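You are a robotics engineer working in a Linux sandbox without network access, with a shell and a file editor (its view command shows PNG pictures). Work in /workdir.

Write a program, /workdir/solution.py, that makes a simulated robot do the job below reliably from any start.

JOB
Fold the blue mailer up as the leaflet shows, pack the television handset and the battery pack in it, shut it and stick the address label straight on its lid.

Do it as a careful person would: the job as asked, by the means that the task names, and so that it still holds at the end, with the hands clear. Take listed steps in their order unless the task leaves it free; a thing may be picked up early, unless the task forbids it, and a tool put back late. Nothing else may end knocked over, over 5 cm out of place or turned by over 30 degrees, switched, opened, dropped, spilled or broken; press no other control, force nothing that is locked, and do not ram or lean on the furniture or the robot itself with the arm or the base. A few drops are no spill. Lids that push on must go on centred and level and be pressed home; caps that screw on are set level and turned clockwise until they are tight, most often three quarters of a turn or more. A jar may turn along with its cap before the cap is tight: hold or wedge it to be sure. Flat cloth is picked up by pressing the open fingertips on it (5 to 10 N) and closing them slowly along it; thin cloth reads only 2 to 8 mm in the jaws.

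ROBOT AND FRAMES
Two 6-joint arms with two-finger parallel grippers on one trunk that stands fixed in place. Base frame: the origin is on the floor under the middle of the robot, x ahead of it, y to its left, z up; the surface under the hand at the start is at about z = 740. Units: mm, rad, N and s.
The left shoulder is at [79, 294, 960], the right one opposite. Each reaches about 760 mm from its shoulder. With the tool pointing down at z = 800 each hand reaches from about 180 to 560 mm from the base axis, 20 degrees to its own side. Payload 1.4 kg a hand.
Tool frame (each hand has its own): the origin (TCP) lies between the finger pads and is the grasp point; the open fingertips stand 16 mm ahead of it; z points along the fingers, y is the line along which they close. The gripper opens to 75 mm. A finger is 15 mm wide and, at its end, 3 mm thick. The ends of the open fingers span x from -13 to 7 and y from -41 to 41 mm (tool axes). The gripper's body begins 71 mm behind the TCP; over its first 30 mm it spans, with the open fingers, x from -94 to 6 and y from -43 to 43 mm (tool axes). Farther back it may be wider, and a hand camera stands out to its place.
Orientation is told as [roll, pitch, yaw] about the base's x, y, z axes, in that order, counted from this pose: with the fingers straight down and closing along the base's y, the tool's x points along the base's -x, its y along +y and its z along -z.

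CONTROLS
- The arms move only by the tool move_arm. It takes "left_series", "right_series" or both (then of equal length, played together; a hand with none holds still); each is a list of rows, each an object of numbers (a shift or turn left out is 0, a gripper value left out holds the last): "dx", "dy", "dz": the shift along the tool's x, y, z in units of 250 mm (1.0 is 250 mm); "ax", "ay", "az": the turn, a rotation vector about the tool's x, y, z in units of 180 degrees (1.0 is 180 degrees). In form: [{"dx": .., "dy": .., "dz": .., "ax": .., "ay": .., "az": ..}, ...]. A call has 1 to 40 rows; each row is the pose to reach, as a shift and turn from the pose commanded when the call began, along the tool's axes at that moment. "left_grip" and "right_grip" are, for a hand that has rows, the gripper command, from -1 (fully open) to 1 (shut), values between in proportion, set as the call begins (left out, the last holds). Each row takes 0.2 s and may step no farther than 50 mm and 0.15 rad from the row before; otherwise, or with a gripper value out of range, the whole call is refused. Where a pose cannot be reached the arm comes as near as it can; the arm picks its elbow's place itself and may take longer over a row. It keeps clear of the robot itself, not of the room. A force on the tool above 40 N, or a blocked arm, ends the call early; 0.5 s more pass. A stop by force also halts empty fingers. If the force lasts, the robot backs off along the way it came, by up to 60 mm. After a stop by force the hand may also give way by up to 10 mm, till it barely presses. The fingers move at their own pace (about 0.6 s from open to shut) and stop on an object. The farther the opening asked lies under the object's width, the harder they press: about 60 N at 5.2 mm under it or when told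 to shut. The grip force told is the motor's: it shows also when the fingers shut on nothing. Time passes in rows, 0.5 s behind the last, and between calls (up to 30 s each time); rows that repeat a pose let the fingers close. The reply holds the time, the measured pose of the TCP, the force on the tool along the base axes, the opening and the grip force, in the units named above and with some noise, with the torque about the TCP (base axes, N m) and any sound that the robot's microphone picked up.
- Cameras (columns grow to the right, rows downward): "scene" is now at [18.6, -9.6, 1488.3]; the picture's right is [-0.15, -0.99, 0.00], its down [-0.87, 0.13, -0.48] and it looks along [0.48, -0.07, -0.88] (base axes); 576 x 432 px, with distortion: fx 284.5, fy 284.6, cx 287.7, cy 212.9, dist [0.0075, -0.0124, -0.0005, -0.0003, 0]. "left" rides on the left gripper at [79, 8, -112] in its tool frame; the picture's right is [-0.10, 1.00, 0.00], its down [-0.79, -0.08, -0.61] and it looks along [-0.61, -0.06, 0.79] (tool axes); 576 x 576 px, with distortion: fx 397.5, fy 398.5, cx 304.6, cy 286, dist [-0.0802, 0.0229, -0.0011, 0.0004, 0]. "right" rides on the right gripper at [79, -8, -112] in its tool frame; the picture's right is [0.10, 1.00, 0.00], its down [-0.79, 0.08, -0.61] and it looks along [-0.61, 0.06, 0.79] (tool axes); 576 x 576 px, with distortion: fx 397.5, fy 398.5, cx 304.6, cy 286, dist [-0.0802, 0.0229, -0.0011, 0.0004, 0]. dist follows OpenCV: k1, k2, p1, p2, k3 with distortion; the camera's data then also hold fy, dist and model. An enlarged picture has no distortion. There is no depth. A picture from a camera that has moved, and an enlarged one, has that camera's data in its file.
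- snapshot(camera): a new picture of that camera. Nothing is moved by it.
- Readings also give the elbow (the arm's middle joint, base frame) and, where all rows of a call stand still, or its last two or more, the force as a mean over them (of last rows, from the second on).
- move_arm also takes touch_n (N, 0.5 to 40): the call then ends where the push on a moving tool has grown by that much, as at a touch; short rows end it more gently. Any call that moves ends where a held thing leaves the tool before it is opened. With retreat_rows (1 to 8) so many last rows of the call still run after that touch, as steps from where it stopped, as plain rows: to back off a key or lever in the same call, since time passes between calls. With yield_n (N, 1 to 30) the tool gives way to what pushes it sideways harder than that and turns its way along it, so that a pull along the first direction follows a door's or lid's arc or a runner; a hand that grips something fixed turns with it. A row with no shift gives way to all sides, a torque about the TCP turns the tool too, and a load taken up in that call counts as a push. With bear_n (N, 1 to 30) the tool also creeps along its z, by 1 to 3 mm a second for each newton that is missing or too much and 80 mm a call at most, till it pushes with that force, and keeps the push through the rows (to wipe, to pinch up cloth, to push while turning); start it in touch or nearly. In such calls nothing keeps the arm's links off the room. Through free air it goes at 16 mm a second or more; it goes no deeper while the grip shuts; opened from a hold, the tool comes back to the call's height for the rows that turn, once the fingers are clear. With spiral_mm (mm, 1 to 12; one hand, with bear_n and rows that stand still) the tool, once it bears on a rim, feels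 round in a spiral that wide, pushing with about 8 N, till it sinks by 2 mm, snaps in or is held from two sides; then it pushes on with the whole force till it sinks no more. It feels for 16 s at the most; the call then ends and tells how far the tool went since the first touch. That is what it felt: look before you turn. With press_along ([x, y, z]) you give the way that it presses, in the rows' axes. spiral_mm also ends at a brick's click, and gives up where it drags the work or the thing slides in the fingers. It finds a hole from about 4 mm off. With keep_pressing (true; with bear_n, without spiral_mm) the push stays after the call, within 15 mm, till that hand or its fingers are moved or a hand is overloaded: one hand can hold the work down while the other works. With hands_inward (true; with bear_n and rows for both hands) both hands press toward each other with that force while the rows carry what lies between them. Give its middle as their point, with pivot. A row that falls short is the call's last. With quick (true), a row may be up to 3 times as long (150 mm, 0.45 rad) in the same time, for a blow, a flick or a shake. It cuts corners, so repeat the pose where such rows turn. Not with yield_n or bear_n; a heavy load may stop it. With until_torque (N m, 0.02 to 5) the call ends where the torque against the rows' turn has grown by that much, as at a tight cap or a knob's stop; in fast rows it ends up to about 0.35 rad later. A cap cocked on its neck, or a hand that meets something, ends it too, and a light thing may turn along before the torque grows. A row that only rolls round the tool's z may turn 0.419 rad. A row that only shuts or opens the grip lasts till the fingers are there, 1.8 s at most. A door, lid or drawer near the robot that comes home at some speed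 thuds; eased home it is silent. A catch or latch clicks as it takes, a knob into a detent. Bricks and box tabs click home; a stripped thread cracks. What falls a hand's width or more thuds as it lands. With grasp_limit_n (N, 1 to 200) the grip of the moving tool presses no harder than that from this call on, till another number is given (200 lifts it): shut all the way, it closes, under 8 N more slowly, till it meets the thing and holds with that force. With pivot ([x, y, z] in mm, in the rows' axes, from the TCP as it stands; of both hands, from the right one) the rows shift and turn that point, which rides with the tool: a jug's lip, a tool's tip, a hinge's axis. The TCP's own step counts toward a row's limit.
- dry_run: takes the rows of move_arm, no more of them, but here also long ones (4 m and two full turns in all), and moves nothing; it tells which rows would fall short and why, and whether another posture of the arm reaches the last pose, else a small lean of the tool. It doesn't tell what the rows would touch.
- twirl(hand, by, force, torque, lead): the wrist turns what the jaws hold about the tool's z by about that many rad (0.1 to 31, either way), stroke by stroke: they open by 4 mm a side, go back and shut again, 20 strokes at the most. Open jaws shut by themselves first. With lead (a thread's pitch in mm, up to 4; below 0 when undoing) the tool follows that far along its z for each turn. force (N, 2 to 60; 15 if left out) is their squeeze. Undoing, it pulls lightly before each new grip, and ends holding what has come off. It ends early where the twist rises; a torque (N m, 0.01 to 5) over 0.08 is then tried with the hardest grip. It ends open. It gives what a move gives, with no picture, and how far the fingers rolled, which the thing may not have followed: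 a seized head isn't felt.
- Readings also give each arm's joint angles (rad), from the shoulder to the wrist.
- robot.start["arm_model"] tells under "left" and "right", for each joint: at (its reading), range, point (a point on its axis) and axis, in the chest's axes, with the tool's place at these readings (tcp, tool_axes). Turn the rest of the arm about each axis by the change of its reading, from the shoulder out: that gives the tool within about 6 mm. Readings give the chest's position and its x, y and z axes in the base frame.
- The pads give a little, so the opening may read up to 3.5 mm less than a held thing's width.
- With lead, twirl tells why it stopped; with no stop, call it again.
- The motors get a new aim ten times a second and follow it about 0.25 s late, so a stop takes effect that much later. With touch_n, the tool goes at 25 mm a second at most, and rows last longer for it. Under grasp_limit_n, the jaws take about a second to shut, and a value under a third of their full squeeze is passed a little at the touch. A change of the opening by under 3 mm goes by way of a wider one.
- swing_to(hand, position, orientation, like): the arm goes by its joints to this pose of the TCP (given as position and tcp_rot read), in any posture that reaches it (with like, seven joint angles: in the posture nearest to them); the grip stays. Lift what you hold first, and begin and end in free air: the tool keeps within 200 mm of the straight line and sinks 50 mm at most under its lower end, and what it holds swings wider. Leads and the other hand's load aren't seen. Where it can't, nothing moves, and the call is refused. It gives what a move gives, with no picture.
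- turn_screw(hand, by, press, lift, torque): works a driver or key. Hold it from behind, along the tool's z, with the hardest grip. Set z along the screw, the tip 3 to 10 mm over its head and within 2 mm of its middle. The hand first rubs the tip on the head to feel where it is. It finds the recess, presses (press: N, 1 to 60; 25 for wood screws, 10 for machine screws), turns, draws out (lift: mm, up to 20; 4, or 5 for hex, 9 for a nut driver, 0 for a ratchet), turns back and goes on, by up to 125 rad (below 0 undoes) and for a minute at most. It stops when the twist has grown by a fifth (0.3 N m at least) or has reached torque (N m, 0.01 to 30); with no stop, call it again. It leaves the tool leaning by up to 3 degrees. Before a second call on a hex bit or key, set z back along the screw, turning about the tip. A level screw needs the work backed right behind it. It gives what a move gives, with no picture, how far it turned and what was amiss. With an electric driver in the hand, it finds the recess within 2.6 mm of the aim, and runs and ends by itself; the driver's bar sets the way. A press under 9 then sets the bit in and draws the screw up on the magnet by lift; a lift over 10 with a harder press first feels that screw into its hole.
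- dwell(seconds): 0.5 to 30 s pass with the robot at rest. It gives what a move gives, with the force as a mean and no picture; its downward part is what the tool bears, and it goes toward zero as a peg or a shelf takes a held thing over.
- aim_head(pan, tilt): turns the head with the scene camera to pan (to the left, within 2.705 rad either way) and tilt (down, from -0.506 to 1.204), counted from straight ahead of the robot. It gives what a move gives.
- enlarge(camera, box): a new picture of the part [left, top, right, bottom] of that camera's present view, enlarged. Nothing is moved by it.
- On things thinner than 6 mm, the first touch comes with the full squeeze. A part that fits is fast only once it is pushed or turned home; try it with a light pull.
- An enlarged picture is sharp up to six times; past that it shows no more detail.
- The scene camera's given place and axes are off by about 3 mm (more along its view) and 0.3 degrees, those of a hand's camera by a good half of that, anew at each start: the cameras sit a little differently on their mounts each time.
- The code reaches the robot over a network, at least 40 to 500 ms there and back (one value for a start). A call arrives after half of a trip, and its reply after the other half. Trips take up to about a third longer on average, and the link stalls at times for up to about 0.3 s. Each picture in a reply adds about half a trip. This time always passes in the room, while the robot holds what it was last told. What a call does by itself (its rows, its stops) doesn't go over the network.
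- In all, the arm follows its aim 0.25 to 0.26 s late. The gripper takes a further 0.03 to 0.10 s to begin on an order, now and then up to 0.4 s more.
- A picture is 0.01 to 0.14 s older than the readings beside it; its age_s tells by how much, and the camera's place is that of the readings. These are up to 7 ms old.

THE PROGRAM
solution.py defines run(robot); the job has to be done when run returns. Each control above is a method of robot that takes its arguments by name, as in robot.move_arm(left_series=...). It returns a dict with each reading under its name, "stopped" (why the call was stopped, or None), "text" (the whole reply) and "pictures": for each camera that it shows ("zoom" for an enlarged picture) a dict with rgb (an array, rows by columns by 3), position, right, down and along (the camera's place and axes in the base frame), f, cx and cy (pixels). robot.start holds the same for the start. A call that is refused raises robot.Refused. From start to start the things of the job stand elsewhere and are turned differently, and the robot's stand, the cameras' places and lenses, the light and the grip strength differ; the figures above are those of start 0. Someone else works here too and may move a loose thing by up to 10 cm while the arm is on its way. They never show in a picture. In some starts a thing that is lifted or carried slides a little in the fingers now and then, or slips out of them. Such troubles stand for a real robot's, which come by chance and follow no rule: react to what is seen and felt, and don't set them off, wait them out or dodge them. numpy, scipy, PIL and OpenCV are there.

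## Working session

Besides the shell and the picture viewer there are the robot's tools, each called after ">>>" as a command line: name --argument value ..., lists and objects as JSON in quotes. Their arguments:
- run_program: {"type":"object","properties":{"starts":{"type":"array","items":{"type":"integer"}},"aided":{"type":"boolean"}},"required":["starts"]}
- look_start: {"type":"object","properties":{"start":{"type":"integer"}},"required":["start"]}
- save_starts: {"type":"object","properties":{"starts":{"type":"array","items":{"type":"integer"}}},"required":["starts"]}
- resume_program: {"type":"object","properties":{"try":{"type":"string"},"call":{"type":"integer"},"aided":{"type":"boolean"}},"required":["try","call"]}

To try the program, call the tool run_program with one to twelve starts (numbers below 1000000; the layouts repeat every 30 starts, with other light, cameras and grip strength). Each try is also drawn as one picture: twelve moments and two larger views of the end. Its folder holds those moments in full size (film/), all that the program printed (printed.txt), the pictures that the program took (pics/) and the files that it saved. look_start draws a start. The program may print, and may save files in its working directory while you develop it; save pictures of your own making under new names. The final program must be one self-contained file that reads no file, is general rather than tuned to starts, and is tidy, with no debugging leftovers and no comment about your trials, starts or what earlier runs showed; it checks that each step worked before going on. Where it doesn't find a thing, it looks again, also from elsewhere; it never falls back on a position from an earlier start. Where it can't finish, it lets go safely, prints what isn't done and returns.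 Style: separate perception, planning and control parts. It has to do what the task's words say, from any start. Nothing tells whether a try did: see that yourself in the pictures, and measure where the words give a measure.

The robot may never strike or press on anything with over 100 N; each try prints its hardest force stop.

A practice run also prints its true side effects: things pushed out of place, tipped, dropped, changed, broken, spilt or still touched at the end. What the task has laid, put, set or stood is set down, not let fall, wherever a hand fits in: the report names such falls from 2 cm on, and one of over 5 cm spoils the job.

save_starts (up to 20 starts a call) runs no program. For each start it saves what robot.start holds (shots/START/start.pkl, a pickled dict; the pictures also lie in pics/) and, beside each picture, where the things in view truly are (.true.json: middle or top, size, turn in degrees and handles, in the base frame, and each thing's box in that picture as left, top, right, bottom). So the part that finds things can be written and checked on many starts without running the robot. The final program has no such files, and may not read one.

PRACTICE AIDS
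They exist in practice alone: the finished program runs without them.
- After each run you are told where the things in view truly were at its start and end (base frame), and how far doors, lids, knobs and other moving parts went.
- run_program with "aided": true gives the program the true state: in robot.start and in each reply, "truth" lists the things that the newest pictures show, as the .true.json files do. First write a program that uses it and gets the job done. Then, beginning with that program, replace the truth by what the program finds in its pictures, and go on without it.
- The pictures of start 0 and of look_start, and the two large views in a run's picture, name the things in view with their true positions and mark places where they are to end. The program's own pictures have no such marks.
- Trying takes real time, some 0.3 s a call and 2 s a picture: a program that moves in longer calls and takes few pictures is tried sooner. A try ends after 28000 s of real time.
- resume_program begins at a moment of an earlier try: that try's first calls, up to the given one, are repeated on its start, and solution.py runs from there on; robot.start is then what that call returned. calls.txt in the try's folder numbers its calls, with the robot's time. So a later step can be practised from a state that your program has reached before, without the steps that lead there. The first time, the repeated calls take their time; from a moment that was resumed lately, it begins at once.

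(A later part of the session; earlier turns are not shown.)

View /workdir/pics/s.png

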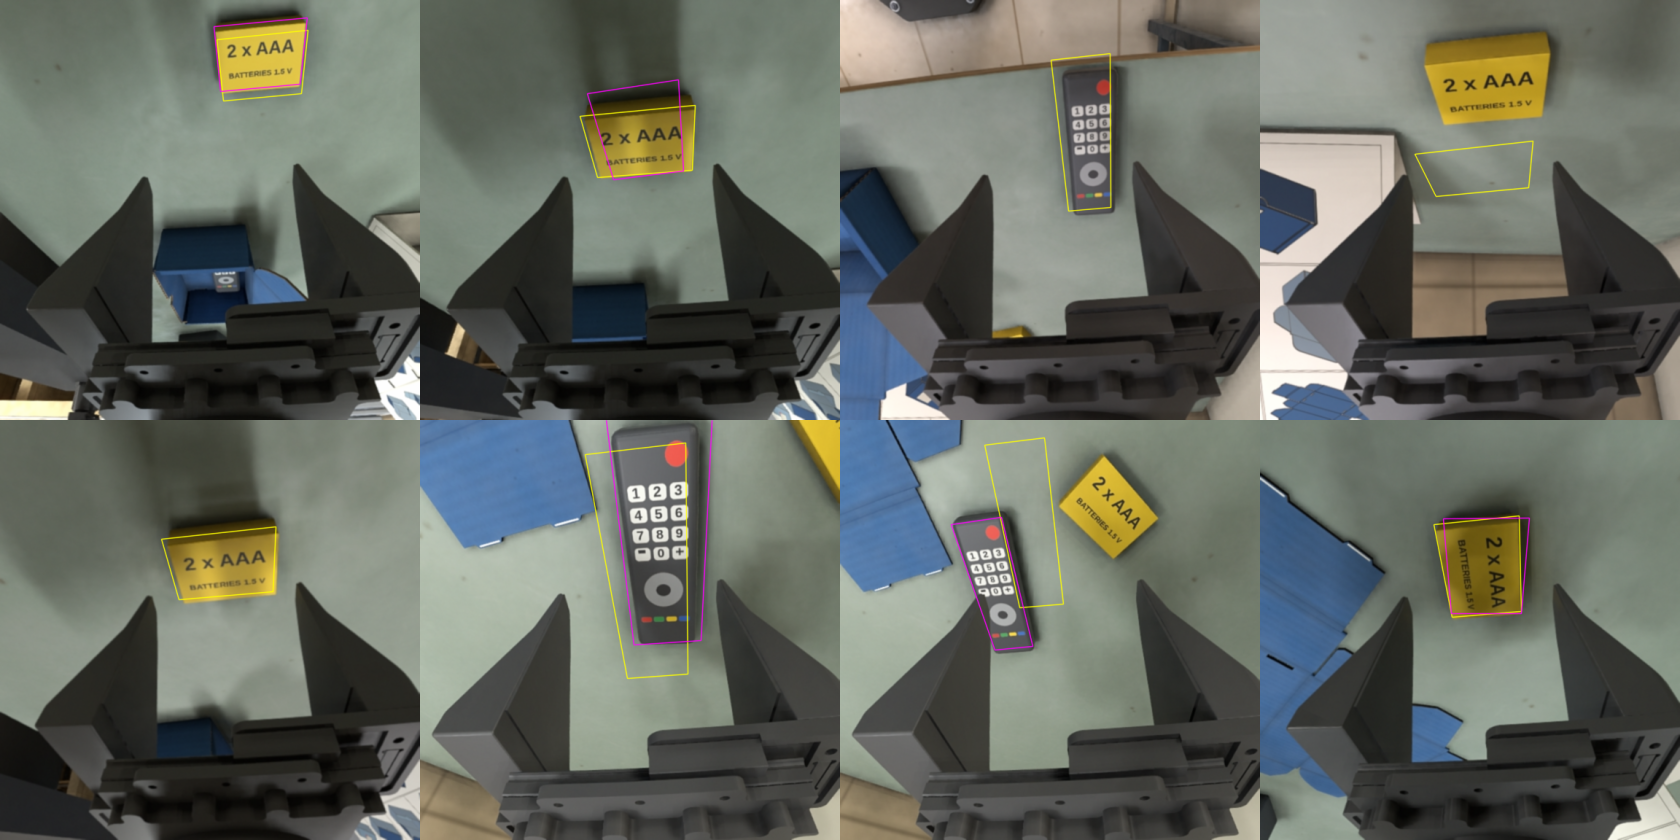

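```bash
cd /workdir; sed -n 1,85p src/b_perception.py; cat src/b_tray.py
```

```text
# ======================================================================================
# Perception: pictures, the flat blank and the calibration of the hands against it
# ======================================================================================

CARD_TINT = 0.75            # log(blue / red) of the card, over that of the table


class Picture:
    """A picture with its camera's lens and place, and its colours measured against the table's."""

    def __init__(self, data):
        self.rgb = cv2.GaussianBlur(data["rgb"].astype(np.float32), (0, 0), 0.7)
        self.position = vec(*data["position"])
        self.axes = Rotation.from_matrix(
            np.column_stack([data["right"], data["down"], data["along"]])).as_matrix()
        self.focal = vec(data["f"], data.get("fy", data["f"]))
        self.centre = vec(data["cx"], data["cy"])
        self.distortion = data.get("dist", np.zeros(5))
        self.size = vec(*self.rgb.shape[1::-1])
        self.reading = None
        red, green, blue = np.log(self.rgb + 6).transpose(2, 0, 1)
        layers = np.dstack([blue - red, 2 * green - red - blue, self.rgb.sum(2)])
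        table = self._table_colour(layers)
        self.blue = (layers[..., 0] - table[0]) / CARD_TINT
        self.green = layers[..., 1] - table[1]
        self.light = layers[..., 2] / table[2]

    def _table_colour(self, layers):
        """The colour that the greener of the plain pixels on the table top have."""
        x, y = np.mgrid[270:640:4.0, -560:460:4.0]
        seen = self.sample(layers, self.project(np.stack([x, y, x * 0 + TABLE], -1))).reshape(-1, 3)
        plain = seen[(np.abs(seen[:, 0]) < 0.3) & (seen[:, 2] > 150) & (seen[:, 1] > 0.05)]
        if len(plain) < 30:
            return vec(0, 0.14, np.percentile(layers[..., 2], 80))
        return np.median(plain[plain[:, 1] >= np.percentile(plain[:, 1], 25)], 0)

    def moved(self, change):
        """The same picture with its camera shifted and turned (mm, rad)."""
        other = copy(self)
        other.position = self.position + change[:3]
        other.axes = rotation(change[3:]) @ self.axes
        return other

    def project(self, points):
        local = (points - self.position) @ self.axes
        flat = np.clip(local[..., :2] / np.maximum(local[..., 2:], 1), -1.3, 1.3)
        k1, k2, p1, p2, k3 = self.distortion
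        x, y = flat[..., 0], flat[..., 1]
        r2 = x * x + y * y
        gain = 1 + r2 * (k1 + r2 * (k2 + r2 * k3))
        bent = np.stack([x * gain + 2 * p1 * x * y + p2 * (r2 + 2 * x * x),
                         y * gain + 2 * p2 * x * y + p1 * (r2 + 2 * y * y)], -1)
        return bent * self.focal + self.centre

    def sample(self, layer, pixels):
        """A layer's values at pixels; not a number outside the picture."""
        pixels = pixels.astype(np.float32)
        return cv2.remap(layer, pixels[..., 0], pixels[..., 1], cv2.INTER_LINEAR,
                         borderMode=cv2.BORDER_CONSTANT, borderValue=np.nan)


class TopView:
    """A picture laid out on a level plane: rows run along x and columns along y."""

    def __init__(self, picture, height, cell, low=(100, -680), high=(860, 680)):
        self.low, self.cell = vec(*low), cell
        x, y = np.meshgrid(np.arange(low[0], high[0], cell), np.arange(low[1], high[1], cell),
                           indexing="ij")
        self.points = np.stack([x, y, np.full(x.shape, TABLE + height)], -1)
        pixels = picture.project(self.points)
        self.blue, self.green, self.light = (
            picture.sample(layer, pixels) for layer in (picture.blue, picture.green, picture.light))
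        self.card = self.blue > 0.5
        self.table = (np.abs(self.blue) < 0.2) & (self.green > -0.08) & (self.light > 0.5)


def blank_mask(yaw, cell, radius):
    """The flat blank turned by a yaw, on a square grid round the middle of its base."""
    mask = np.zeros((2 * radius + 1,) * 2, np.uint8)
    for panel in PANELS.values():
        corners = (panel.outline @ turn(UP, yaw).T)[:, 1::-1] / cell + radius
        cv2.fillPoly(mask, [np.round(corners * 16).astype(np.int32)], 1, shift=4)
    return mask


# ======================================================================================
# Perception: the place of the mailer and the angles of its creases
# ======================================================================================

NAMES = list(PANELS)
DIRECTIONS = 12             # in which edges are looked for
EDGE_FLOOR = 0.3            # the strength below which a missing edge counts against a fit


def _panel_map():
    """The number of the panel at each mm of the flat blank."""
    numbers = np.full((600, 600), -1, np.int32)
    for index, panel in enumerate(PANELS.values()):
        cv2.fillPoly(numbers, [np.round((panel.outline[:, 1::-1] + 300) * 16).astype(np.int32)], index, shift=4)
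    return numbers


def _edge_pieces():
    """Short pieces of the panels' edges: their panels, their two ends and how well they show."""
    owners, ends, weights = [], [], []
    for index, (name, panel) in enumerate(PANELS.items()):
        for a, b in zip(panel.outline, np.roll(panel.outline, -1, 0)):
            cuts = np.linspace(a, b, int(np.ceil(np.linalg.norm(b - a) / 11)) + 1)
            for pair in zip(cuts, cuts[1:]):
                u, v, _ = (np.mean(pair, 0) + 1.2 * np.cross(unit(b - a), UP) + 300).round().astype(int)
                neighbour = NAMES[PANEL_MAP[u, v]] if PANEL_MAP[u, v] >= 0 else name
                if PANELS[neighbour].parent != name:
                    owners.append(index)
                    ends.append(pair)
                    weights.append(0.5 if neighbour == panel.parent else 1.0)
    return np.array(owners), np.array(ends), np.array(weights)


PANEL_MAP = _panel_map()
PIECE_OWNERS, PIECE_ENDS, PIECE_WEIGHTS = _edge_pieces()
CORNER_OWNERS = np.concatenate([[index] * len(panel.outline) for index, panel in enumerate(PANELS.values())])
CORNERS = np.vstack([panel.outline for panel in PANELS.values()])
CORNER_SPLITS = np.flatnonzero(np.diff(CORNER_OWNERS)) + 1


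class Shape:
    """The mailer at a place and with its creases at some angles, in the base frame."""

    def __init__(self, place, angles):
        frames = panel_frames(angles)
        self.axes = place.axes @ np.array([frames[name][0] for name in NAMES])
        self.shifts = place.world([frames[name][1] for name in NAMES])
        self.corners = (self.axes[CORNER_OWNERS] @ CORNERS[..., None])[..., 0] + self.shifts[CORNER_OWNERS]
        self.ends = PIECE_ENDS @ self.axes[PIECE_OWNERS].transpose(0, 2, 1) + self.shifts[PIECE_OWNERS, None]

    def hidden(self, eye):
        """Which pieces of the edges are behind panels, as seen from a point."""
        eyes = (eye - self.shifts)[:, None] @ self.axes
        rays = (self.ends.mean(1) - eye) @ self.axes
        share = (CARD / 2 - eyes[..., 2]) / (rays[..., 2] + 1e-9)
        u, v = (np.clip(eyes[..., i] + share * rays[..., i] + 300.5, 0, 599).astype(int) for i in range(2))
        before = (share > 0) & ((1 - share) * np.abs(rays[..., 2]) > 1.0)
        return (before & (PANEL_MAP[u, v] == np.arange(len(NAMES))[:, None])).any(0)


def hand_mask(picture, hands):
    """The pixels that hands, each given by its TCP, axes and opening, may cover."""
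    finger = ((8, -1, 18), (8, 6, 18), (-13, 6, 18), (-13, -1, 18), (12, 18, -42),
              (22, -1, -66), (22, 33, -66), (-25, 33, -66), (-25, -1, -66))
    body = [(x, y, z) for x in (-95, 25) for y in (-65, 65) for z in (-64, -110, -190)]
    mask = np.zeros(picture.light.shape, np.float32)
    for tcp, axes, gap in hands:
        for part in [body] + [[(x, side * (gap / 2 + y), z) for x, y, z in finger] for side in SIDES]:
            points = tcp + np.array(part) @ axes.T
            points = points[(points - picture.position) @ picture.axes[:, 2] > 20]
            if len(points):
                cv2.fillConvexPoly(mask, cv2.convexHull(picture.project(points).astype(np.int32)), 1)
    return mask


class Evidence:
    """What one picture says of where card is, and of where edges are."""

    def __init__(self, picture, hands):
        self.picture = picture
        self.scale = picture.focal[0] / np.linalg.norm(picture.position - vec(400, 0, TABLE + 40))
        card = ramp(picture.blue, 0.25, 0.55)
        dark = ramp(picture.light, 0.75, 0.5) * ramp(picture.green, -0.03, -0.08)
        unknown = cv2.morphologyEx(np.maximum(dark, hand_mask(picture, hands)) * (1 - card),
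                                   cv2.MORPH_OPEN, np.ones((5, 5)))
        unknown = cv2.dilate(unknown, np.ones((5, 5)))
        self.card = cv2.resize((2 * card - 1) * (1 - unknown), None, fx=0.5, fy=0.5, interpolation=cv2.INTER_AREA)
        self.table = (self.card < -0.5) & (cv2.resize(np.abs(picture.green), self.card.shape[::-1]) < 0.06)
        self.edges = np.vstack([(layer - EDGE_FLOOR) * (1 - unknown) for layer in self._edge_layers()])

    def _edge_layers(self):
        """For each direction, from 0 to 1, how strong an edge runs along it."""
        colours = np.log(self.picture.rgb + 10)
        dx, dy = (cv2.Sobel(colours, -1, *order, scale=1 / 8) for order in ((1, 0), (0, 1)))
        xx, xy, yy = (cv2.GaussianBlur((a * b).mean(2), (0, 0), 1.2) for a, b in ((dx, dx), (dx, dy), (dy, dy)))
        for angle in np.arange(DIRECTIONS) * 360 / DIRECTIONS:
            across = np.sqrt(np.maximum(np.float32(cos(angle)) * (yy - xx) - np.float32(2 * sin(angle)) * xy, 0))
            keen = (across ** 2 / (np.hypot(yy - xx, 2 * xy) + 1e-9)) ** 2
            strength = keen * across / (across + 0.025)
            yield cv2.GaussianBlur(strength, (0, 0), 1.0)

    def outline(self, shape, picture):
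        """The pixels of the card's layer that a shape covers."""
        mask = np.zeros(self.card.shape, np.uint8)
        for corners in np.split(np.round(picture.project(shape.corners) * 8 - 4).astype(np.int32), CORNER_SPLITS):
            cv2.fillConvexPoly(mask, corners, 1, shift=4)
        return mask

    def area(self, mask):
        """By how many square mm card outweighs what is not card, under a mask."""
        return cv2.mean(self.card, mask)[0] * cv2.countNonZero(mask) * 4 / self.scale ** 2

    def agreement(self, shape):
        """From 0 to 1, how much of the card at and round a shape the shape accounts for."""
        mask = self.outline(shape, self.picture)
        card = (self.card > 0.5) & (cv2.dilate(mask, np.ones((25, 25))) > 0)
        return (card & (mask > 0)).sum() / max((card | (mask > 0) & self.table).sum(), 1)

    def score(self, shape, tilt):
        """How well a shape agrees with the picture, if the camera is turned a little."""
        picture = self.picture.moved(np.r_[0, 0, 0, self.picture.axes @ np.radians(tilt)])
        area = self.area(self.outline(shape, picture))
        ends = picture.project(shape.ends)
        middles, runs = ends.mean(1), ends[:, 1] - ends[:, 0]
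        shown = ((middles > 1) & (middles < picture.size - 2)).all(1) & ~shape.hidden(picture.position)
        layer = np.round(np.arctan2(runs[:, 1], runs[:, 0]) * DIRECTIONS / np.pi) % DIRECTIONS
        middles[:, 1] += layer * picture.size[1]
        strengths = np.where(shown, picture.sample(self.edges, middles[None])[0], 0)
        return area / 6 + strengths @ (PIECE_WEIGHTS * np.hypot(*runs.T)) / self.scale


CREASES = ["back", "lid", "front", "flap"] + [(part, side) for part in (
    "outer", "inner", "wing", "front ear", "back ear") for side in SIDES]
RANGES = {"back": (0, 104), "lid": (-52, 100), "front": (0, 104), "flap": (-8, 112), "outer": (0, 104),
          "inner": (0, 184), "wing": (-8, 120), "front ear": (-24, 112), "back ear": (-24, 112)}
LINKED = [("back", "lid"), ("lid", "flap")] + [(("outer", side), ("inner", side)) for side in SIDES]


def pack_angles(angles):
    """The angles as unknowns of a fit; the two creases at a side wall's top count as one."""
    return vec(*(angles[name] + (angles["top", name[1]] if name[0] == "inner" else 0) for name in CREASES))


def unpack_angles(values):
    angles = dict(zip(CREASES, values.tolist()))
    for side in SIDES:
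        angles["top", side] = angles["inner", side] = angles["inner", side] / 2
    return angles


class MailerFit:
    """Finds the mailer in pictures (the head's first) from a place and guesses of its angles.

    The unknowns are the place, the angles, and a small turn of each hand's camera.
    """
    ANGLES = slice(3, 3 + len(CREASES))

    def __init__(self, views, place, guesses):
        self.views = views
        self.guesses = np.array([pack_angles(angles) for angles in guesses])
        self.count = self.ANGLES.stop + 3 * (len(views) - 1)
        starts = [np.r_[place.x, place.y, place.yaw, guess, np.zeros(3 * len(views) - 3)] for guess in self.guesses]
        self.values = max(starts, key=self.score)

    def score(self, values):
        shape = Shape(Place(*values[:3]), unpack_angles(values[self.ANGLES]))
        tilts = np.r_[0, 0, 0, values[self.ANGLES.stop:]].reshape(-1, 3)
        surprise = np.abs(values[self.ANGLES] - self.guesses).min(0)
        return (sum(view.score(shape, tilt) for view, tilt in zip(self.views, tilts))
                - (22 * surprise / (surprise + 25)).sum() - 6 * (tilts ** 2).sum())

    def move(self, *names):
        """A unit change of one crease, which a second one may undo."""
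        change = np.zeros(self.count)
        change[[3 + CREASES.index(name) for name in names]] = (1, -1)[:len(names)]
        return change

    def shift(self, reach):
        """Search within some mm of the place, by the head's picture alone."""
        view, angles = self.views[0], unpack_angles(self.values[self.ANGLES])

        def overlap(place):
            return view.area(view.outline(Shape(Place(*place), angles), view.picture))

        start = max((self.values[:3] + (x, y, 0) for x in (0, -reach, reach) for y in (0, -reach, reach)), key=overlap)
        found = np.r_[climb(overlap, start, np.diag([16, 16, 8.0]), 4)[0], self.values[3:]]
        self.values = max((self.values, found), key=self.score)

    def aim(self):
        steps = np.eye(self.count)[self.ANGLES.stop:] * 0.6
        self.values = climb(self.score, self.values, steps, 1)[0]

    def scan(self):
        """Try each crease through its whole range, and each of the guesses for it."""
        for names in [(name,) for name in CREASES] + LINKED:
            move, index = self.move(*names), CREASES.index(names[0])
            low, high = RANGES[names[0] if names[0] in RANGES else names[0][0]]
            angles = np.r_[np.arange(low, high + 1, 6), self.guesses[:, index], self.values[3 + index]]
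            self.values = max((self.values + move * (a - self.values[3 + index]) for a in angles), key=self.score)

    def refine(self, rounds):
        eye = np.eye(self.count)
        steps = np.vstack([eye[:3] * vec(2, 2, 0.8)[:, None], eye[self.ANGLES] * 3, eye[self.ANGLES.stop:] * 0.3]
                          + [3 * self.move(*names) for names in LINKED])
        self.values = climb(self.score, self.values, steps, rounds)[0]

    def solve(self, reach):
        """The place, the angles, and how well they agree with the head's picture."""
        self.shift(reach)
        self.aim()
        for rounds in (1, 3):
            self.scan()
            self.refine(rounds)
        place, angles = Place(*self.values[:3]), unpack_angles(self.values[self.ANGLES])
        return place, angles, self.views[0].agreement(Shape(place, angles))


def share_inside(picture, place, thing):
    """How much of a thing's top shows in the open tray."""
    view = TopView(picture, CARD + thing.top, 2.0, place.origin[:2] - 130, place.origin[:2] + 130)
    u, v, _ = np.abs(place.local(view.points)).transpose(2, 0, 1)
    yellow = (view.green > 0.3) & (view.blue < -0.6)
    dark = (view.light < 0.6) & (view.blue < 0.3) & ~yellow
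    shown = cv2.morphologyEx(np.uint8(yellow if thing is BATTERY else dark), cv2.MORPH_OPEN, np.ones((3, 3)))
    return shown[(u < 90) & (v < 53)].sum() * 4 / (thing.length * thing.width)


def label_on_lid(picture, place, height):
    """The label's place in the frame of the shut mailer, its yaw being its skew; None if it is not there."""
    u, v = np.mgrid[-95:96.0, -58:59.0]
    pixels = picture.project(place.world(np.dstack([u, v, np.full(u.shape, height)])))
    paper = (picture.sample(picture.blue, pixels) < 0.5) & (picture.sample(picture.light, pixels) > 0.75)
    paper &= (np.abs(u) < 88) & (np.abs(v) < 52)
    paper = cv2.morphologyEx(np.uint8(paper), cv2.MORPH_OPEN, np.ones((3, 3)))
    patches = cv2.findContours(cv2.morphologyEx(paper, cv2.MORPH_CLOSE, np.ones((7, 7))),
                               cv2.RETR_EXTERNAL, cv2.CHAIN_APPROX_NONE)[0]
    patch = max(patches, key=cv2.contourArea, default=None)
    if patch is None or cv2.contourArea(patch) < 0.5 * LABEL.length * LABEL.width:
        return None
    (column, row), _, skew = cv2.minAreaRect(patch)
    return Place(row - 95, column - 58, -wrap(skew, 90))
```

```bash
cd /workdir; cat src/f_walls.py
```

```text
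    # ---- sliding the blank ----

    def slide(self, path, points):
        """Press both hands on the card and take it through the places of a path."""
        tracks = {}
        for side, point in points.items():
            spots = [place.world(point) for place in path]
            drags = [10 * TABLE_FRICTION * step / max(np.linalg.norm(step), 15)
                     for step in np.diff(spots, axis=0)]
            tracks[side] = [Way(spot, dragging(side, spot), drag - 10 * UP)
                            for spot, drag in zip(spots, [np.zeros(3)] + drags)]
        self.reach({side: track[0].moved(UP * 14) for side, track in tracks.items()},
                   dict.fromkeys(SIDES, 0))
        self.bear({side: track[0] for side, track in tracks.items()}, 10)
        self.go({side: [replace(track[0], force=track[1].force)] + track[1:] for side, track in tracks.items()},
                step=15)
        for _ in range(4):
            lags = {side: (track[-1].point - self.hands[side].point()) * (1, 1, 0)
                    for side, track in tracks.items()}
            span = unit(tracks[RIGHT][-1].point - tracks[LEFT][-1].point)
            stretch = (lags[RIGHT] - lags[LEFT]) @ span * span / 2
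            lags = {side: lag - side * stretch for side, lag in lags.items()}
            if max(map(np.linalg.norm, lags.values())) < 5:
                break
            self.go({side: [self.hands[side].way.moved(lag, self.hands[side].way.force, 2)]
                     for side, lag in lags.items()})
        self.lift_off(SIDES)

    def square_up(self, goal):
        """Slide and turn the flat blank to the place where it is folded."""
        for _ in range(14):
            self.find_blank()
            place = self.mailer.place
            if place.distance(goal) < 12 and abs(wrap(place.yaw - goal.yaw)) < 4:
                return
            path = route(place, goal, *hindrances(self.eyes.scene()))
            beyond = [abs(p.yaw - place.yaw) > 52 for p in path] + [True]
            path = path[:beyond.index(True)]
            self.slide(path, drag_points(path))
        raise Setback("the blank does not follow the hands")

    # ---- the back wall ----

    def open_wing(self):
        holder = self.mailer.way((-70, 170, CARD), tool(-V, 22, unit(V + U)))
        self.pry(RIGHT, ("wing", RIGHT), (138.5, 177), turn(V, -4) @ tool(-V, 6, V), holder, 54)
        self.go({RIGHT: [self.hands[RIGHT].way.moved(self.mailer.place.axes @ vec(34, 0, -15))]}, step=12)
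        self.mailer.angles["wing", RIGHT] = rest_after(54)
        self.lift_off(SIDES)

    def grip_wing(self, holder):
        """Hold the base down with the left hand and take the right wing in the other."""
        mailer, gap = self.mailer, 42
        grip = on_wing(mailer, mailer.angles["back"], mailer.angles["lid"], 0)
        if mailer.angles["back"] < 15:
            lower = TIP - vec(0, gap / 2 + 3, 0)
            ways = [replace(grip, point=mailer.place.world(point), at=lower)
                    for point in ((160, 155, 45), (156, 178, 12), (152, 178, 3), (118, 178, 3))]
        else:
            ways = [grip.moved(-back * grip.axes @ UP) for back in (48, 0)]
        self.reach({LEFT: holder.moved(UP * 14), RIGHT: ways[0]}, {RIGHT: gap, LEFT: 0})
        self.bear({LEFT: holder}, 15)
        self.go({RIGHT: ways[1:]}, step=10)
        self.go({RIGHT: [grip.moved(rows=5)]}, {RIGHT: 0})

    def release_wing(self, wall, lid):
        """Let the creases spring back to about the given angles, and draw the fingers off."""
        free = on_wing(self.mailer, wall, lid, 0)
        self.go({RIGHT: [free]}, step=15)
        self.go({}, {RIGHT: 30})
        self.go({RIGHT: [free.moved(-50 * free.axes @ UP)]})
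        self.lift_off(SIDES)

    def raise_lid(self):
        """Fold the back wall far enough for the lid to stay off the table."""
        mailer = self.mailer
        self.grip_wing(mailer.way((15, -22, CARD), tool(-U, 14, heading(30))))
        self.go({RIGHT: [on_wing(mailer, wall, min(80 - wall, 0))
                        for wall in between(mailer.angles["back"], 96)]}, step=15)
        self.body.wait(3)
        self.go({RIGHT: [on_wing(mailer, 75, 0, 0.5)]}, step=15)
        self.release_wing(49, -2)

    def fold_back_wall(self):
        """Take the wall over by the lid's wing; the lid stays upright and so bends back."""
        mailer = self.mailer
        rest, lid = mailer.angles["back"], mailer.angles["lid"]
        self.grip_wing(mailer.way((15, -32, CARD), tool(-U, 22, heading(50))))
        self.go({LEFT: [self.hands[LEFT].way.moved(force=mailer.place.axes @ V * 3 - UP * 16)],
                 RIGHT: [on_wing(mailer, wall, np.interp(wall, (80, WALL_STOP), (lid, -62)))
                        for wall in between(rest, WALL_STOP + 7)]}, step=15)
        self.crease(RIGHT)
        self.go({RIGHT: [on_wing(mailer, 112, -48, 0.4)]}, step=15)
        self.release_wing(86, -33)

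    def shift_to(self, goal):
        """Slide the blank, whose side walls still lie flat, a short way."""
        place = self.mailer.place
        goal = replace(goal, yaw=place.yaw + wrap(goal.yaw - place.yaw))
        self.slide([place, goal], {side: vec(128 * side, -12, CARD) for side in SIDES})
        self.mailer.place = goal

    # ---- the front wall and the ears ----

    def prop_front_wall(self):
        """Tip the blank up by its lid and let its front edge down on the left fingers."""
        mailer = self.mailer
        prop = mailer.way((FRONT_EDGE[0] + 9, FRONT_EDGE[1] + 10, 2), at_front_wall(0))
        self.reach({RIGHT: tipping(mailer, -10), LEFT: prop.moved(mailer.place.axes @ vec(0, -26, 12))},
                   dict.fromkeys(SIDES, 0))
        self.go({RIGHT: [tipping(mailer, angle) for angle in between(-10, 25, 4)]})
        DEV.get("hook", lambda *_: 0)("tipped")  # DEV
        self.go({LEFT: [prop.moved(UP * 5, rows=5), prop.moved(force=-3 * UP, rows=4)]})
        self.go({RIGHT: [tipping(mailer, angle) for angle in between(25, -8, 5)]})
        DEV.get("hook", lambda *_: 0)("let down")  # DEV
        mailer.place = replace(mailer.place, x=mailer.place.x + 4)

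    def fold_front_wall(self):
        mailer, ahead = self.mailer, self.mailer.place.axes @ V
        first = max(mailer.angles["front"], 16)
        flat = mailer.angles["front"] < 12
        if flat:
            self.prop_front_wall()
        else:
            self.reach({LEFT: behind_front_wall(mailer, first, 0).moved(-14 * ahead)}, {LEFT: 0})
        holder = mailer.way((10, 8, CARD), tool(heading(-14), 27, -U), -18 * UP)
        self.reach({RIGHT: holder.moved(UP * 30)}, {RIGHT: 0})
        left = self.hands[LEFT].way
        self.go({RIGHT: [holder.moved(UP * 14), holder.moved(UP * 4, -UP * 2, 5), replace(holder, rows=8)],
                 LEFT: [left, left, left.moved(force=flat * (4 * ahead - 3 * UP))]})
        DEV.get("hook", lambda *_: 0)("propped")  # DEV
        ways = [behind_front_wall(mailer, angle) for angle in (first, *between(first, WALL_STOP, 6))]
        ways[0].rows = 6
        self.go({LEFT: ways, RIGHT: [resisting(holder, way) for way in ways]}, step=15)
        DEV.get("hook", lambda *_: 0)("over")  # DEV
        self.crease(LEFT)
        self.go({LEFT: [behind_front_wall(mailer, *way) for way in ((112, 0.4), (80, 0), (60, 0))]},
                step=15)
        self.lift_off(SIDES, 70)

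    def hold_for_ears(self, side):
        """Hold the far side wall down, and make the other hand ready for the ears of its side."""
        mailer = self.mailer
        holder = mailer.way((-140 * side, -12, CARD), tool(-side * U - 0.4 * V, 22, side * U))
        self.reach({-side: holder.moved(UP * 14), side: watching(mailer.place, side)}, dict.fromkeys(SIDES, 0))
        self.bear({-side: holder}, 14)

    def nudge_back_ear(self, side):
        """Push a back ear out from under the wing."""
        mailer = self.mailer
        rest, outward = mailer.angles["back ear", side], mailer.place.axes @ U * side
        start = behind_ear(mailer, side, rest, 0, 13)
        self.hold_for_ears(side)
        self.reach({side: start.moved(40 * outward)})
        self.go({side: [start] + [behind_ear(mailer, side, a) for a in between(rest, 92)]}, step=12)
        self.go({side: [self.hands[side].way.moved(force=self.hands[side].way.force, rows=4),
                        behind_ear(mailer, side, 60, 0), behind_ear(mailer, side, 40, 0).moved(35 * outward)]})
        self.lift_off(SIDES, 70)

    def fold_ears(self, side, walls):
        self.hold_for_ears(side)
        for wall in walls:
            self.twist_ear(side, wall)
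        self.lift_off([-side], 70)

    def twist_ear(self, side, wall):
        """Take an ear in the fingers and turn it far enough for it to rest square to its wall."""
        mailer, rest = self.mailer, self.mailer.angles[wall + " ear", side]
        first = max(rest, 14)
        grip = on_ear(mailer, wall, side, first)
        astride = replace(grip, point=on_ear(mailer, wall, side, rest).point)
        self.reach({side: astride.moved(-48 * astride.axes @ UP)}, {side: 34})
        self.go({side: [astride]}, step=15)
        self.go({side: [grip.moved(rows=5)]}, {side: 0}, grasp_limit_n=25)
        self.go({side: [on_ear(mailer, wall, side, angle) for angle in between(first, 150)]})
        self.body.wait(10)
        self.go({side: [on_ear(mailer, wall, side, angle) for angle in between(150, 90)]})
        self.go({}, {side: 18}, grasp_limit_n=200)
        self.lift_off([side], 55)

    # ---- the side walls ----

    def raise_side_wall(self, side):
        """Pry a side wall up, push it upright and crease its top."""
        mailer, holder = self.mailer, holding(self.mailer, -side)
        inner, edge, upright = ("inner", side), vec(side * 224.5, 0), at_side_wall(side, 4, -4)
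        u, _, w = np.abs(folded(mailer.angles, inner, (*edge, 0)))
        if w < 13:
            self.pry(side, inner, edge, upright, holder, 54)
        else:
            first = rolling(mailer, side, WEDGE)[0].moved()
            if u > 185:
                first = mailer.way((side * (u + 12), 0, np.clip(w - 12, 4, 50)), upright)
            self.reach({side: first, -side: holder.moved(UP * 14)}, dict.fromkeys(SIDES, 0))
            self.bear({-side: holder})
        self.push_side_wall(side, rolling(mailer, side, WEDGE), holder)
        if u > 185 and self.hands[side].push() @ mailer.place.axes @ U * side > -0.8:
            raise Setback("a side wall slipped off the finger")
        self.push_side_wall(side, rolling(mailer, side, LIFT), holder)
        self.iron_ridge(side, holder)

    def push_side_wall(self, side, ways, holder, gap=0):
        DEV["chunk"] = DEV.get("roll chunk", 40)  # DEV
        self.body.insist({side: ways, -side: [resisting(holder, way) for way in ways]}, {side: gap}, step=10)

    def iron_ridge(self, side, holder):
        """Press the narrow strip at the top of a raised side wall flat."""
        mailer = self.mailer
        for ways in (((3.5, 4),), ((4.5, 12), (5.5, 22, 6), (5.5, 22, 16))):
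            self.push_side_wall(side, [ironing(mailer, side, *way) for way in ways], holder)
        eased = ironing(mailer, side, 2, 2, 5)
        self.go({side: [eased, eased.moved(mailer.place.axes @ vec(75 * side, 0, 22))], -side: [holder]}, step=20)
        self.lift_off([-side], 80)

    def press_side_wall(self, side):
        """Press on the ridge of a side wall whose tabs stand in their slots, till they click."""
        mailer, holder = self.mailer, holding(self.mailer, -side)
        self.reach({side: ironing(mailer, side, 0, 0, 1, 76).moved(14 * UP), -side: holder.moved(UP * 14)},
                   dict.fromkeys(SIDES, 0))
        self.bear({-side: holder})
        for ways in (((0, 0), (0.5, 4, 4)), ((1, 14, 6),), ((2, 22, 8),)):
            if self.body.clicks < TABS:
                self.push_side_wall(side, [ironing(mailer, side, *way, lean=76) for way in ways], holder)
        self.lift_off(SIDES, 40)

    def lock_side_wall(self, side):
        """Tuck a creased side wall's inner panel in and stroke it down till its tabs click."""
        mailer, holder = self.mailer, holding(self.mailer, -side)
        first = rolling(mailer, side, STRADDLE)[0].moved(mailer.place.axes @ vec(16 * side, 0, 14))
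        self.reach({side: first, -side: holder.moved(UP * 14)}, {side: STRADDLE[0], -side: 0})
        self.bear({-side: holder})
        for stroke in (STRADDLE, *TUCK):
            self.push_side_wall(side, rolling(mailer, side, stroke), holder, stroke[0])
        self.lock_tabs(side)
        self.lift_off([side], 100)
        self.lift_off([-side], 80)

    def lock_tabs(self, side):
        """Pinch the wall and stroke it downward till both of its tabs have clicked."""
        mailer, move = self.mailer, self.body.insist
        for grip in (11, 15, 21):
            move({side: [pinching(mailer, side, 28, 2, 3)]}, {side: 11.5})
            move({side: [pinching(mailer, side, 26, 5, 6)]}, {side: 0}, grasp_limit_n=grip)
            rolled = self.hands[side].gap > 2.5 * CARD
            if rolled:
                move({side: [pinching(mailer, side, height, grip - 1) for height in (22, 16, 12)]})
                move({side: [pinching(mailer, side, 14, 0, 3)]})
            move({}, {side: 18}, grasp_limit_n=200)
            if self.body.clicks >= TABS or not rolled:
                break
```

```bash
cd /workdir; sed -n '10,200p' runs/084_start1/log.txt | cut -c1-180 | grep -v "checkpoint\|recover" | head -90
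```

```text
[44] slide<square_up t=68 |r[-12 -22   3] P[ -2.1  -4.1 -10. ] g0 |l[-278  -95    1] P[-1.6 -3.6 -8.7] g0 box(314,44,-92,t0)
[52] slide<square_up t=84 |r[115  -2   3] P[ -5.3  -0.5 -10.6] g0 |l[-159  -16    1] P[-3.4 -2.7 -8.7] g0 box(308,61,-91,t0)
calibration {0: 1, 1: 4, -1: 4} [-0.1 -0.   1.   0.4 -0.3  2.6  0.2  0.4  0.3  1.3  1.4 -1.4] [-0.2  1.7  0.9 -1.3 -0.4 -1.3  0.3 -0.7 -0.9 -0.3 -0.1 -0.1 -0.4 -0.7 -0.5 -0.   0.  
bias [-7.6  3.   0.3]
--- raise a wing (call 74)
[78] pry<open_wing t=127 |r[136 173  -2] P[-8.5  0.6 -3.9] g0 |l[-69 162  -2] P[  5.1  -0.1 -14.3] g0
[79] pry<open_wing t=133 |r[116 173  40] P[-2.6  0.3 -0.8] g0 |l[-71 163  -2] P[  1.6  -0.2 -14.1] g0 Rw=56
[80] open_wing<work_through t=135 |r[155 173  24] P[-0.   0.3  0.5] g0 Rw=26
## (300,64,-91) 1.00 Rw=26
--- raise the lid (call 86)
[91] raise_lid<work_through t=162 |r[109  51 127] P[-5.7 -3.7 -5.9] g2 B=92 L=-11 Rw=20
[92] raise_lid<work_through t=166
[93] raise_lid<work_through t=167 |r[111  79 124] P[-3.8 -0.4 -2.2] g2 B=72 L=3
## (300,64,-90) 0.97 B=45 L=0 T=3 Rw=24
--- slide the blank (call 102)
[105] slide<shift_to t=193 |r[124 104   1] P[-0.7  3.4 -9. ] g0 |l[-135   96    0] P[ 0.1  4.4 -8.6] g0 box(404,66,-90,t0) Rw=26
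[106] slide<shift_to t=195 |r[122 104   1] P[-0.9  2.6 -9.5] g0
[107] slide<shift_to t=196 |r[121 103   1] P[-1.1  1.9 -9.1] g0
[108] slide<shift_to t=198
[109] slide<shift_to t=199 |r[120 102   1] P[-1.5  0.7 -8.9] g0 |l[-133   97    0] P[-0.1  3.4 -8.5] g0
## (395,70,-90) 0.97 Li=4
--- fold the back wall (call 114)
[119] fold_back_wall<work_through t=225 |r[109  -2 100] P[ -2.2  -3.9 -10. ] g2 |l[ 13 -35   0] P[  0.1   3.5 -18.1] g0 box(405,66,-90,t0) B=140 L=-54 Rbe=-9 Rw=20
[122] fold_back_wall<work_through t=241 |r[109  50 116] P[-1.1 -2.  -2.3] g2 box(405,67,-91,t0) B=115 L=-50 Rbe=-10
## (395,70,-90) 0.97 B=79 L=-31 Li=0 Rw=26 Rbe=-9 Lbe=-9
--- fold the front wall (call 131)
   NEAR {'left trunk': (-8, 21)}
[133] prop_front_wall<fold_front_wall t=265 |r[ 35 138  77] P[-0.1  0.1 -0.2] g0 box(407,66,-91,t14) B=73 L=-34 Rw=21 Lbe=-10
   NEAR {'left trunk': (4, 0)}
[134] prop_front_wall<fold_front_wall t=268 |l[ -16 -106    2] P[ 0.4  1.3 -3.7] g0
[135] prop_front_wall<fold_front_wall t=270 |r[ 36  84 104] P[-0.7  0.8  0. ] g0 box(405,66,-91,t8) B=72
[137] fold_front_wall<work_through t=277 |r[14  7 -1] P[ -0.1   0.1 -17.3] g0 |l[ -17 -104    3] P[ 1.   5.6 -5.1] g0 box(405,66,-91,t0) F=19
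   NEAR {'arms': (1, 24, '5[-20,-16,-60]>5[-114,85,-103]')}
[138] fold_front_wall<work_through t=284 |r[15  5 -1] P[ -0.1  -1.9 -17.2] g0 |l[-27 -52   3] P[ 0.6  9.9 -6.6] g0 box(407,66,-92,t0) F=75 L=-33
[141] fold_front_wall<work_through t=300 |l[-17 -82  34] P[-0.  -0.3  1.6] g0 box(408,66,-92,t0) F=53
## (400,68,-91) 0.97 B=73 F=45 T=-4 Lw=-4
--- fold the back wall (call 147)
[152] fold_back_wall<work_through t=328 |r[106  -3  97] P[ 0.  -4.3 -8.7] g2 |l[ 12 -37   1] P[  0.1   3.5 -16.8] g0 box(409,66,-91,t0) F=42 B=145 L=-58 Rbe=-21 Rw=18
[155] fold_back_wall<work_through t=343 |r[106  55 120] P[ 0.9 -1.8 -0.2] g2 B=110 L=-44 Rbe=-12 Rw=20
## (401,68,-91) 0.98 B=82 L=-33 T=2 Rw=24 Rbe=-12 Lbe=-13
--- fold the front wall (call 164)
[167] fold_front_wall<work_through t=372 |r[15  2  0] P[ -0.5   0.3 -17.4] g0 |l[ -20 -115   26] P[-0.  -0.1  1. ] g0 B=82 L=-33 Lbe=-12
   NEAR {'arms': (0, 19, '5[-20,-16,-60]>5[-114,85,-103]')}
[168] fold_front_wall<work_through t=378 |r[15  0 -1] P[ -0.5  -1.5 -17.5] g0 |l[-25 -55   4] P[-0.   8.6 -5. ] g0 box(410,66,-92,t0) F=75 B=81
   NEAR {'arms': (7, 30, '5[-20,-16,-60]>5[-114,85,-103]')}
[171] fold_front_wall<work_through t=394 |l[-14 -83  36] P[-0.  -0.6  1.7] g0 box(411,66,-92,t0) F=56 B=80
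## (401,68,-92) 0.98 B=78 F=48
--- fold the front wall (call 177)
[180] fold_front_wall<work_through t=419 |r[15  2  0] P[ -0.5   0.3 -17.6] g0 box(410,64,-92,t0) F=46 B=78 L=-32
   NEAR {'arms': (-2, 19, '5[-20,-16,-60]>5[-114,85,-103]')}
[181] fold_front_wall<work_through t=424 |r[16  0 -1] P[ -0.2  -1.7 -17.1] g0 |l[-26 -54   3] P[-0.6  5.3 -0.2] g0 box(411,64,-92,t0) F=76 B=77
   NEAR {'arms': (5, 3, '5[-20,-16,-60]>5[-114,85,-103]')}
[184] fold_front_wall<work_through t=440 |l[-14 -81  39] P[-0.7 -2.9  6.1] g0 box(412,65,-93,t0) F=58
## (403,66,-92) 0.97 F=51
--- fold the front wall (call 190)
[193] fold_front_wall<work_through t=465 |r[16  1  0] P[  0.    0.  -16.9] g0 |l[ -18 -107   31] P[-0.3 -1.2  2.5] g0 box(411,63,-92,t0) F=49 B=78 Rbe=-11 Lbe=-11
   NEAR {'arms': (-3, 18, '5[-20,-16,-60]>5[-114,85,-103]')}
[194] fold_front_wall<work_through t=470 |r[16 -1 -1] P[  0.1  -1.9 -16.7] g0 |l[-27 -55   3] P[-0.9  5.8 -2.3] g0 box(412,63,-93,t0) F=76 B=77
   NEAR {'arms': (6, 27, '5[-20,-16,-60]>5[-114,85,-103]')}
[197] fold_front_wall<work_through t=486 |l[-15 -83  38] P[ 0.1 -0.2  0.7] g0 F=56
## (404,66,-93) 0.97 F=52
--- fold the front wall (call 203)
[206] fold_front_wall<work_through t=510 |r[16  2  0] P[  0.1  -0.1 -17. ] g0 |l[ -20 -107   29] P[-0.8 -3.1  5. ] g0 F=51
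   NEAR {'arms': (-2, 18, '5[-20,-16,-60]>5[-114,85,-103]')}
[207] fold_front_wall<work_through t=516 |r[15 -1 -1] P[  0.2  -1.8 -16.9] g0 |l[-28 -56   4] P[-0.9  5.5 -1.7] g0 F=76
   NEAR {'arms': (5, 30, '5[-20,-16,-60]>5[-114,85,-103]')}
[210] fold_front_wall<work_through t=532 |l[-16 -84  38] P[-1.1 -2.9  4.3] g0 box(413,63,-94,t0) F=56
## (404,66,-93) 0.97 F=55
real time 947
```

```bash
cd /workdir; for s in 0 2 3 4 5 6 8 11 17; do echo "== $s"; grep -A12 -m1 "^--- fold the front wall" runs/084_start$s/log.txt | grep "fold_front_wall<work\|arms\|##" | cut -c1-170 | head -6; done; grep calibration runs/084_start1/log.txt | tail -1
```

```text
== 0
[130] fold_front_wall<work_through t=246 |r[13  9  1] P[ -0.3   0.1 -17.6] g0 box(389,74,-90,t0) F=19
   NEAR {'arms': (6, 22, '5[-20,-16,-60]>5[-114,85,-103]')}
[131] fold_front_wall<work_through t=252 |r[14  6  1] P[ -0.4  -1.6 -17.9] g0 |l[-20 -26  28] P[ 0.3  4.6 -4.5] g0 F=138 Rfe=-6 Lfe=-6
[134] fold_front_wall<work_through t=268 |l[-11 -76  42] P[-0.3 -0.2  0.2] g0 F=83
## (399,72,-91) 0.98 B=74 F=83
== 2
[129] fold_front_wall<work_through t=233 |r[15 11  0] P[ -0.3  -0.2 -17.3] g0 |l[ -16 -104    3] P[ 0.1  3.9 -1.6] g0 box(391,74,-90,t0) F=20 B=71
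[130] fold_front_wall<work_through t=239 |r[15  9  0] P[ -0.5  -2.  -17.5] g0 |l[-19 -25  28] P[-0.   3.7 -3.8] g0 box(391,74,-91,t0) F=138 Rfe=-6 Lfe=-6
[133] fold_front_wall<work_through t=255 |l[-11 -76  41] P[-0.3 -0.6  1.1] g0 box(392,74,-91,t0) F=82
## (400,71,-90) 0.99 B=74 F=74
== 3
[143] fold_front_wall<work_through t=269 |r[13 10  2] P[ -0.4   0.1 -17.9] g0 |l[ -19 -104    4] P[ 1.4  5.9 -5.6] g0 box(408,66,-92,t0) F=19
[144] fold_front_wall<work_through t=275 |r[14  5  0] P[ -0.1  -1.8 -17.7] g0 |l[-21 -28  27] P[ 1.   7.1 -7.2] g0 F=138 Rfe=-6 Lfe=-6
[147] fold_front_wall<work_through t=290 |l[-11 -76  41] P[-0.1 -0.3  0.2] g0 F=83
## (405,70,-92) 0.99 B=73 F=84
== 4
[177] fold_front_wall<work_through t=398 |r[12 11  0] P[ -0.1   0.  -17.2] g0 |l[ -17 -104    4] P[ 0.5  4.7 -3.6] g0 box(406,75,-92,t0) F=21 B=71
   NEAR {'arms': (6, 23, '5[-20,-16,-60]>5[-114,85,-103]')}
[178] fold_front_wall<work_through t=404 |r[12  8 -1] P[  0.1  -1.8 -16.9] g0 |l[-20 -28  28] P[ 0.5  6.6 -7.2] g0 F=139 Rfe=-7 Lfe=-7
[181] fold_front_wall<work_through t=421 |l[-10 -75  42] P[-0.1  0.2 -1.1] g0 box(406,75,-93,t0) F=83
## (402,70,-92) 0.98 B=74 F=84 Rw=19
== 5
[178] fold_front_wall<work_through t=324 |r[11  9 -1] P[  0.3   0.  -17.1] g0 box(396,81,-91,t0) F=20 B=71
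   NEAR {'arms': (-2, 22, '5[-20,-16,-60]>5[-114,85,-103]')}
[179] fold_front_wall<work_through t=331 |r[ 9  6 -1] P[  0.6  -1.7 -16.4] g0 |l[-23 -22  30] P[-0.7 -1.2  1.6] g0 F=137 Rfe=-4 Lfe=-4
[182] fold_front_wall<work_through t=346 |l[-15 -76  41] P[-0.5 -2.9  4.6] g0 box(397,81,-91,t0) F=82
== 6
[132] fold_front_wall<work_through t=255 |r[14 10 -1] P[ -0.   -0.2 -16.9] g0 box(404,76,-91,t0) F=20
[133] fold_front_wall<work_through t=262 |r[14  7 -1] P[ -0.2  -1.8 -17.1] g0 |l[-18 -25  30] P[ 0.6  6.  -5.8] g0 F=138 Rfe=-6 Lfe=-6
[136] fold_front_wall<work_through t=278 |l[-10 -77  43] P[ 0.4  2.  -2.7] g0 F=83
## (402,70,-91) 0.98 B=74 L=-34 F=83 T=-1 Lfe=-2
== 8
[133] fold_front_wall<work_through t=274 |r[12  8 -2] P[  0.4  -0.  -16.6] g0 box(401,88,-89,t0) F=20
   NEAR {'arms': (0, 19, '5[-20,-16,-60]>5[-114,85,-103]')}
[134] fold_front_wall<work_through t=281 |r[10  4 -2] P[  0.7  -1.6 -16.1] g0 |l[-19 -22  29] P[-0.4  1.6 -2.3] g0 F=138 Rfe=-6 Lfe=-6
[137] fold_front_wall<work_through t=297 |l[-12 -75  41] P[-0.4 -1.8  2.3] g0 F=83
## (402,70,-92) 0.97 B=73 F=83 T=1
== 11
[141] fold_front_wall<work_through t=260 |r[13  9 -3] P[  0.4  -0.2 -16.2] g0 |l[ -17 -104    4] P[ 0.6  4.6 -3.6] g0 box(409,82,-89,t0) F=20
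   NEAR {'arms': (5, 22, '5[-20,-16,-60]>5[-114,85,-103]')}
[142] fold_front_wall<work_through t=266 |r[11  6 -3] P[  0.6  -1.9 -15.9] g0 |l[-19 -25  30] P[ 0.2  4.6 -4.7] g0 F=138 Rfe=-5 Lfe=-5
[145] fold_front_wall<work_through t=282 |l[-10 -77  41] P[-0.8 -0.9  1.3] g0 F=83
## (404,72,-90) 0.99 B=74 L=-38 F=83 T=6 Rw=22
== 17
[382] fold_front_wall<work_through t=804 |r[21 -9 -3] P[ -0.2   1.1 -17.8] g0 box(400,76,-93,t0) F=9 B=69 L=-31
[383] fold_front_wall<work_through t=809 |r[15  0  4] P[ -0.3  -1.4 -19.3] g0 |l[-35 -97   7] P[ 10.9  51.5 -67.1] g0
calibration {0: 1, 1: 4, -1: 4} [-0.1 -0.   1.   0.4 -0.3  2.6  0.2  0.4  0.3  1.3  1.4 -1.4] [-0.2  1.7  0.9 -1.3 -0.4 -1.3  0.3 -0.7 -0.9 -0.3 -0.1 -0.1 -0.4 -0.7 -0.5 -0.   0.   0.1] rms [0.6 0.4 0.3 0.6 0.7 0.5 0.2 0.3 0.4 0.6 0.7 0.6 0.4 0.9 0.5 0.4] [array([332.8, -80.7, -99.6]), array([300.4,  64. , -90.7])]
```

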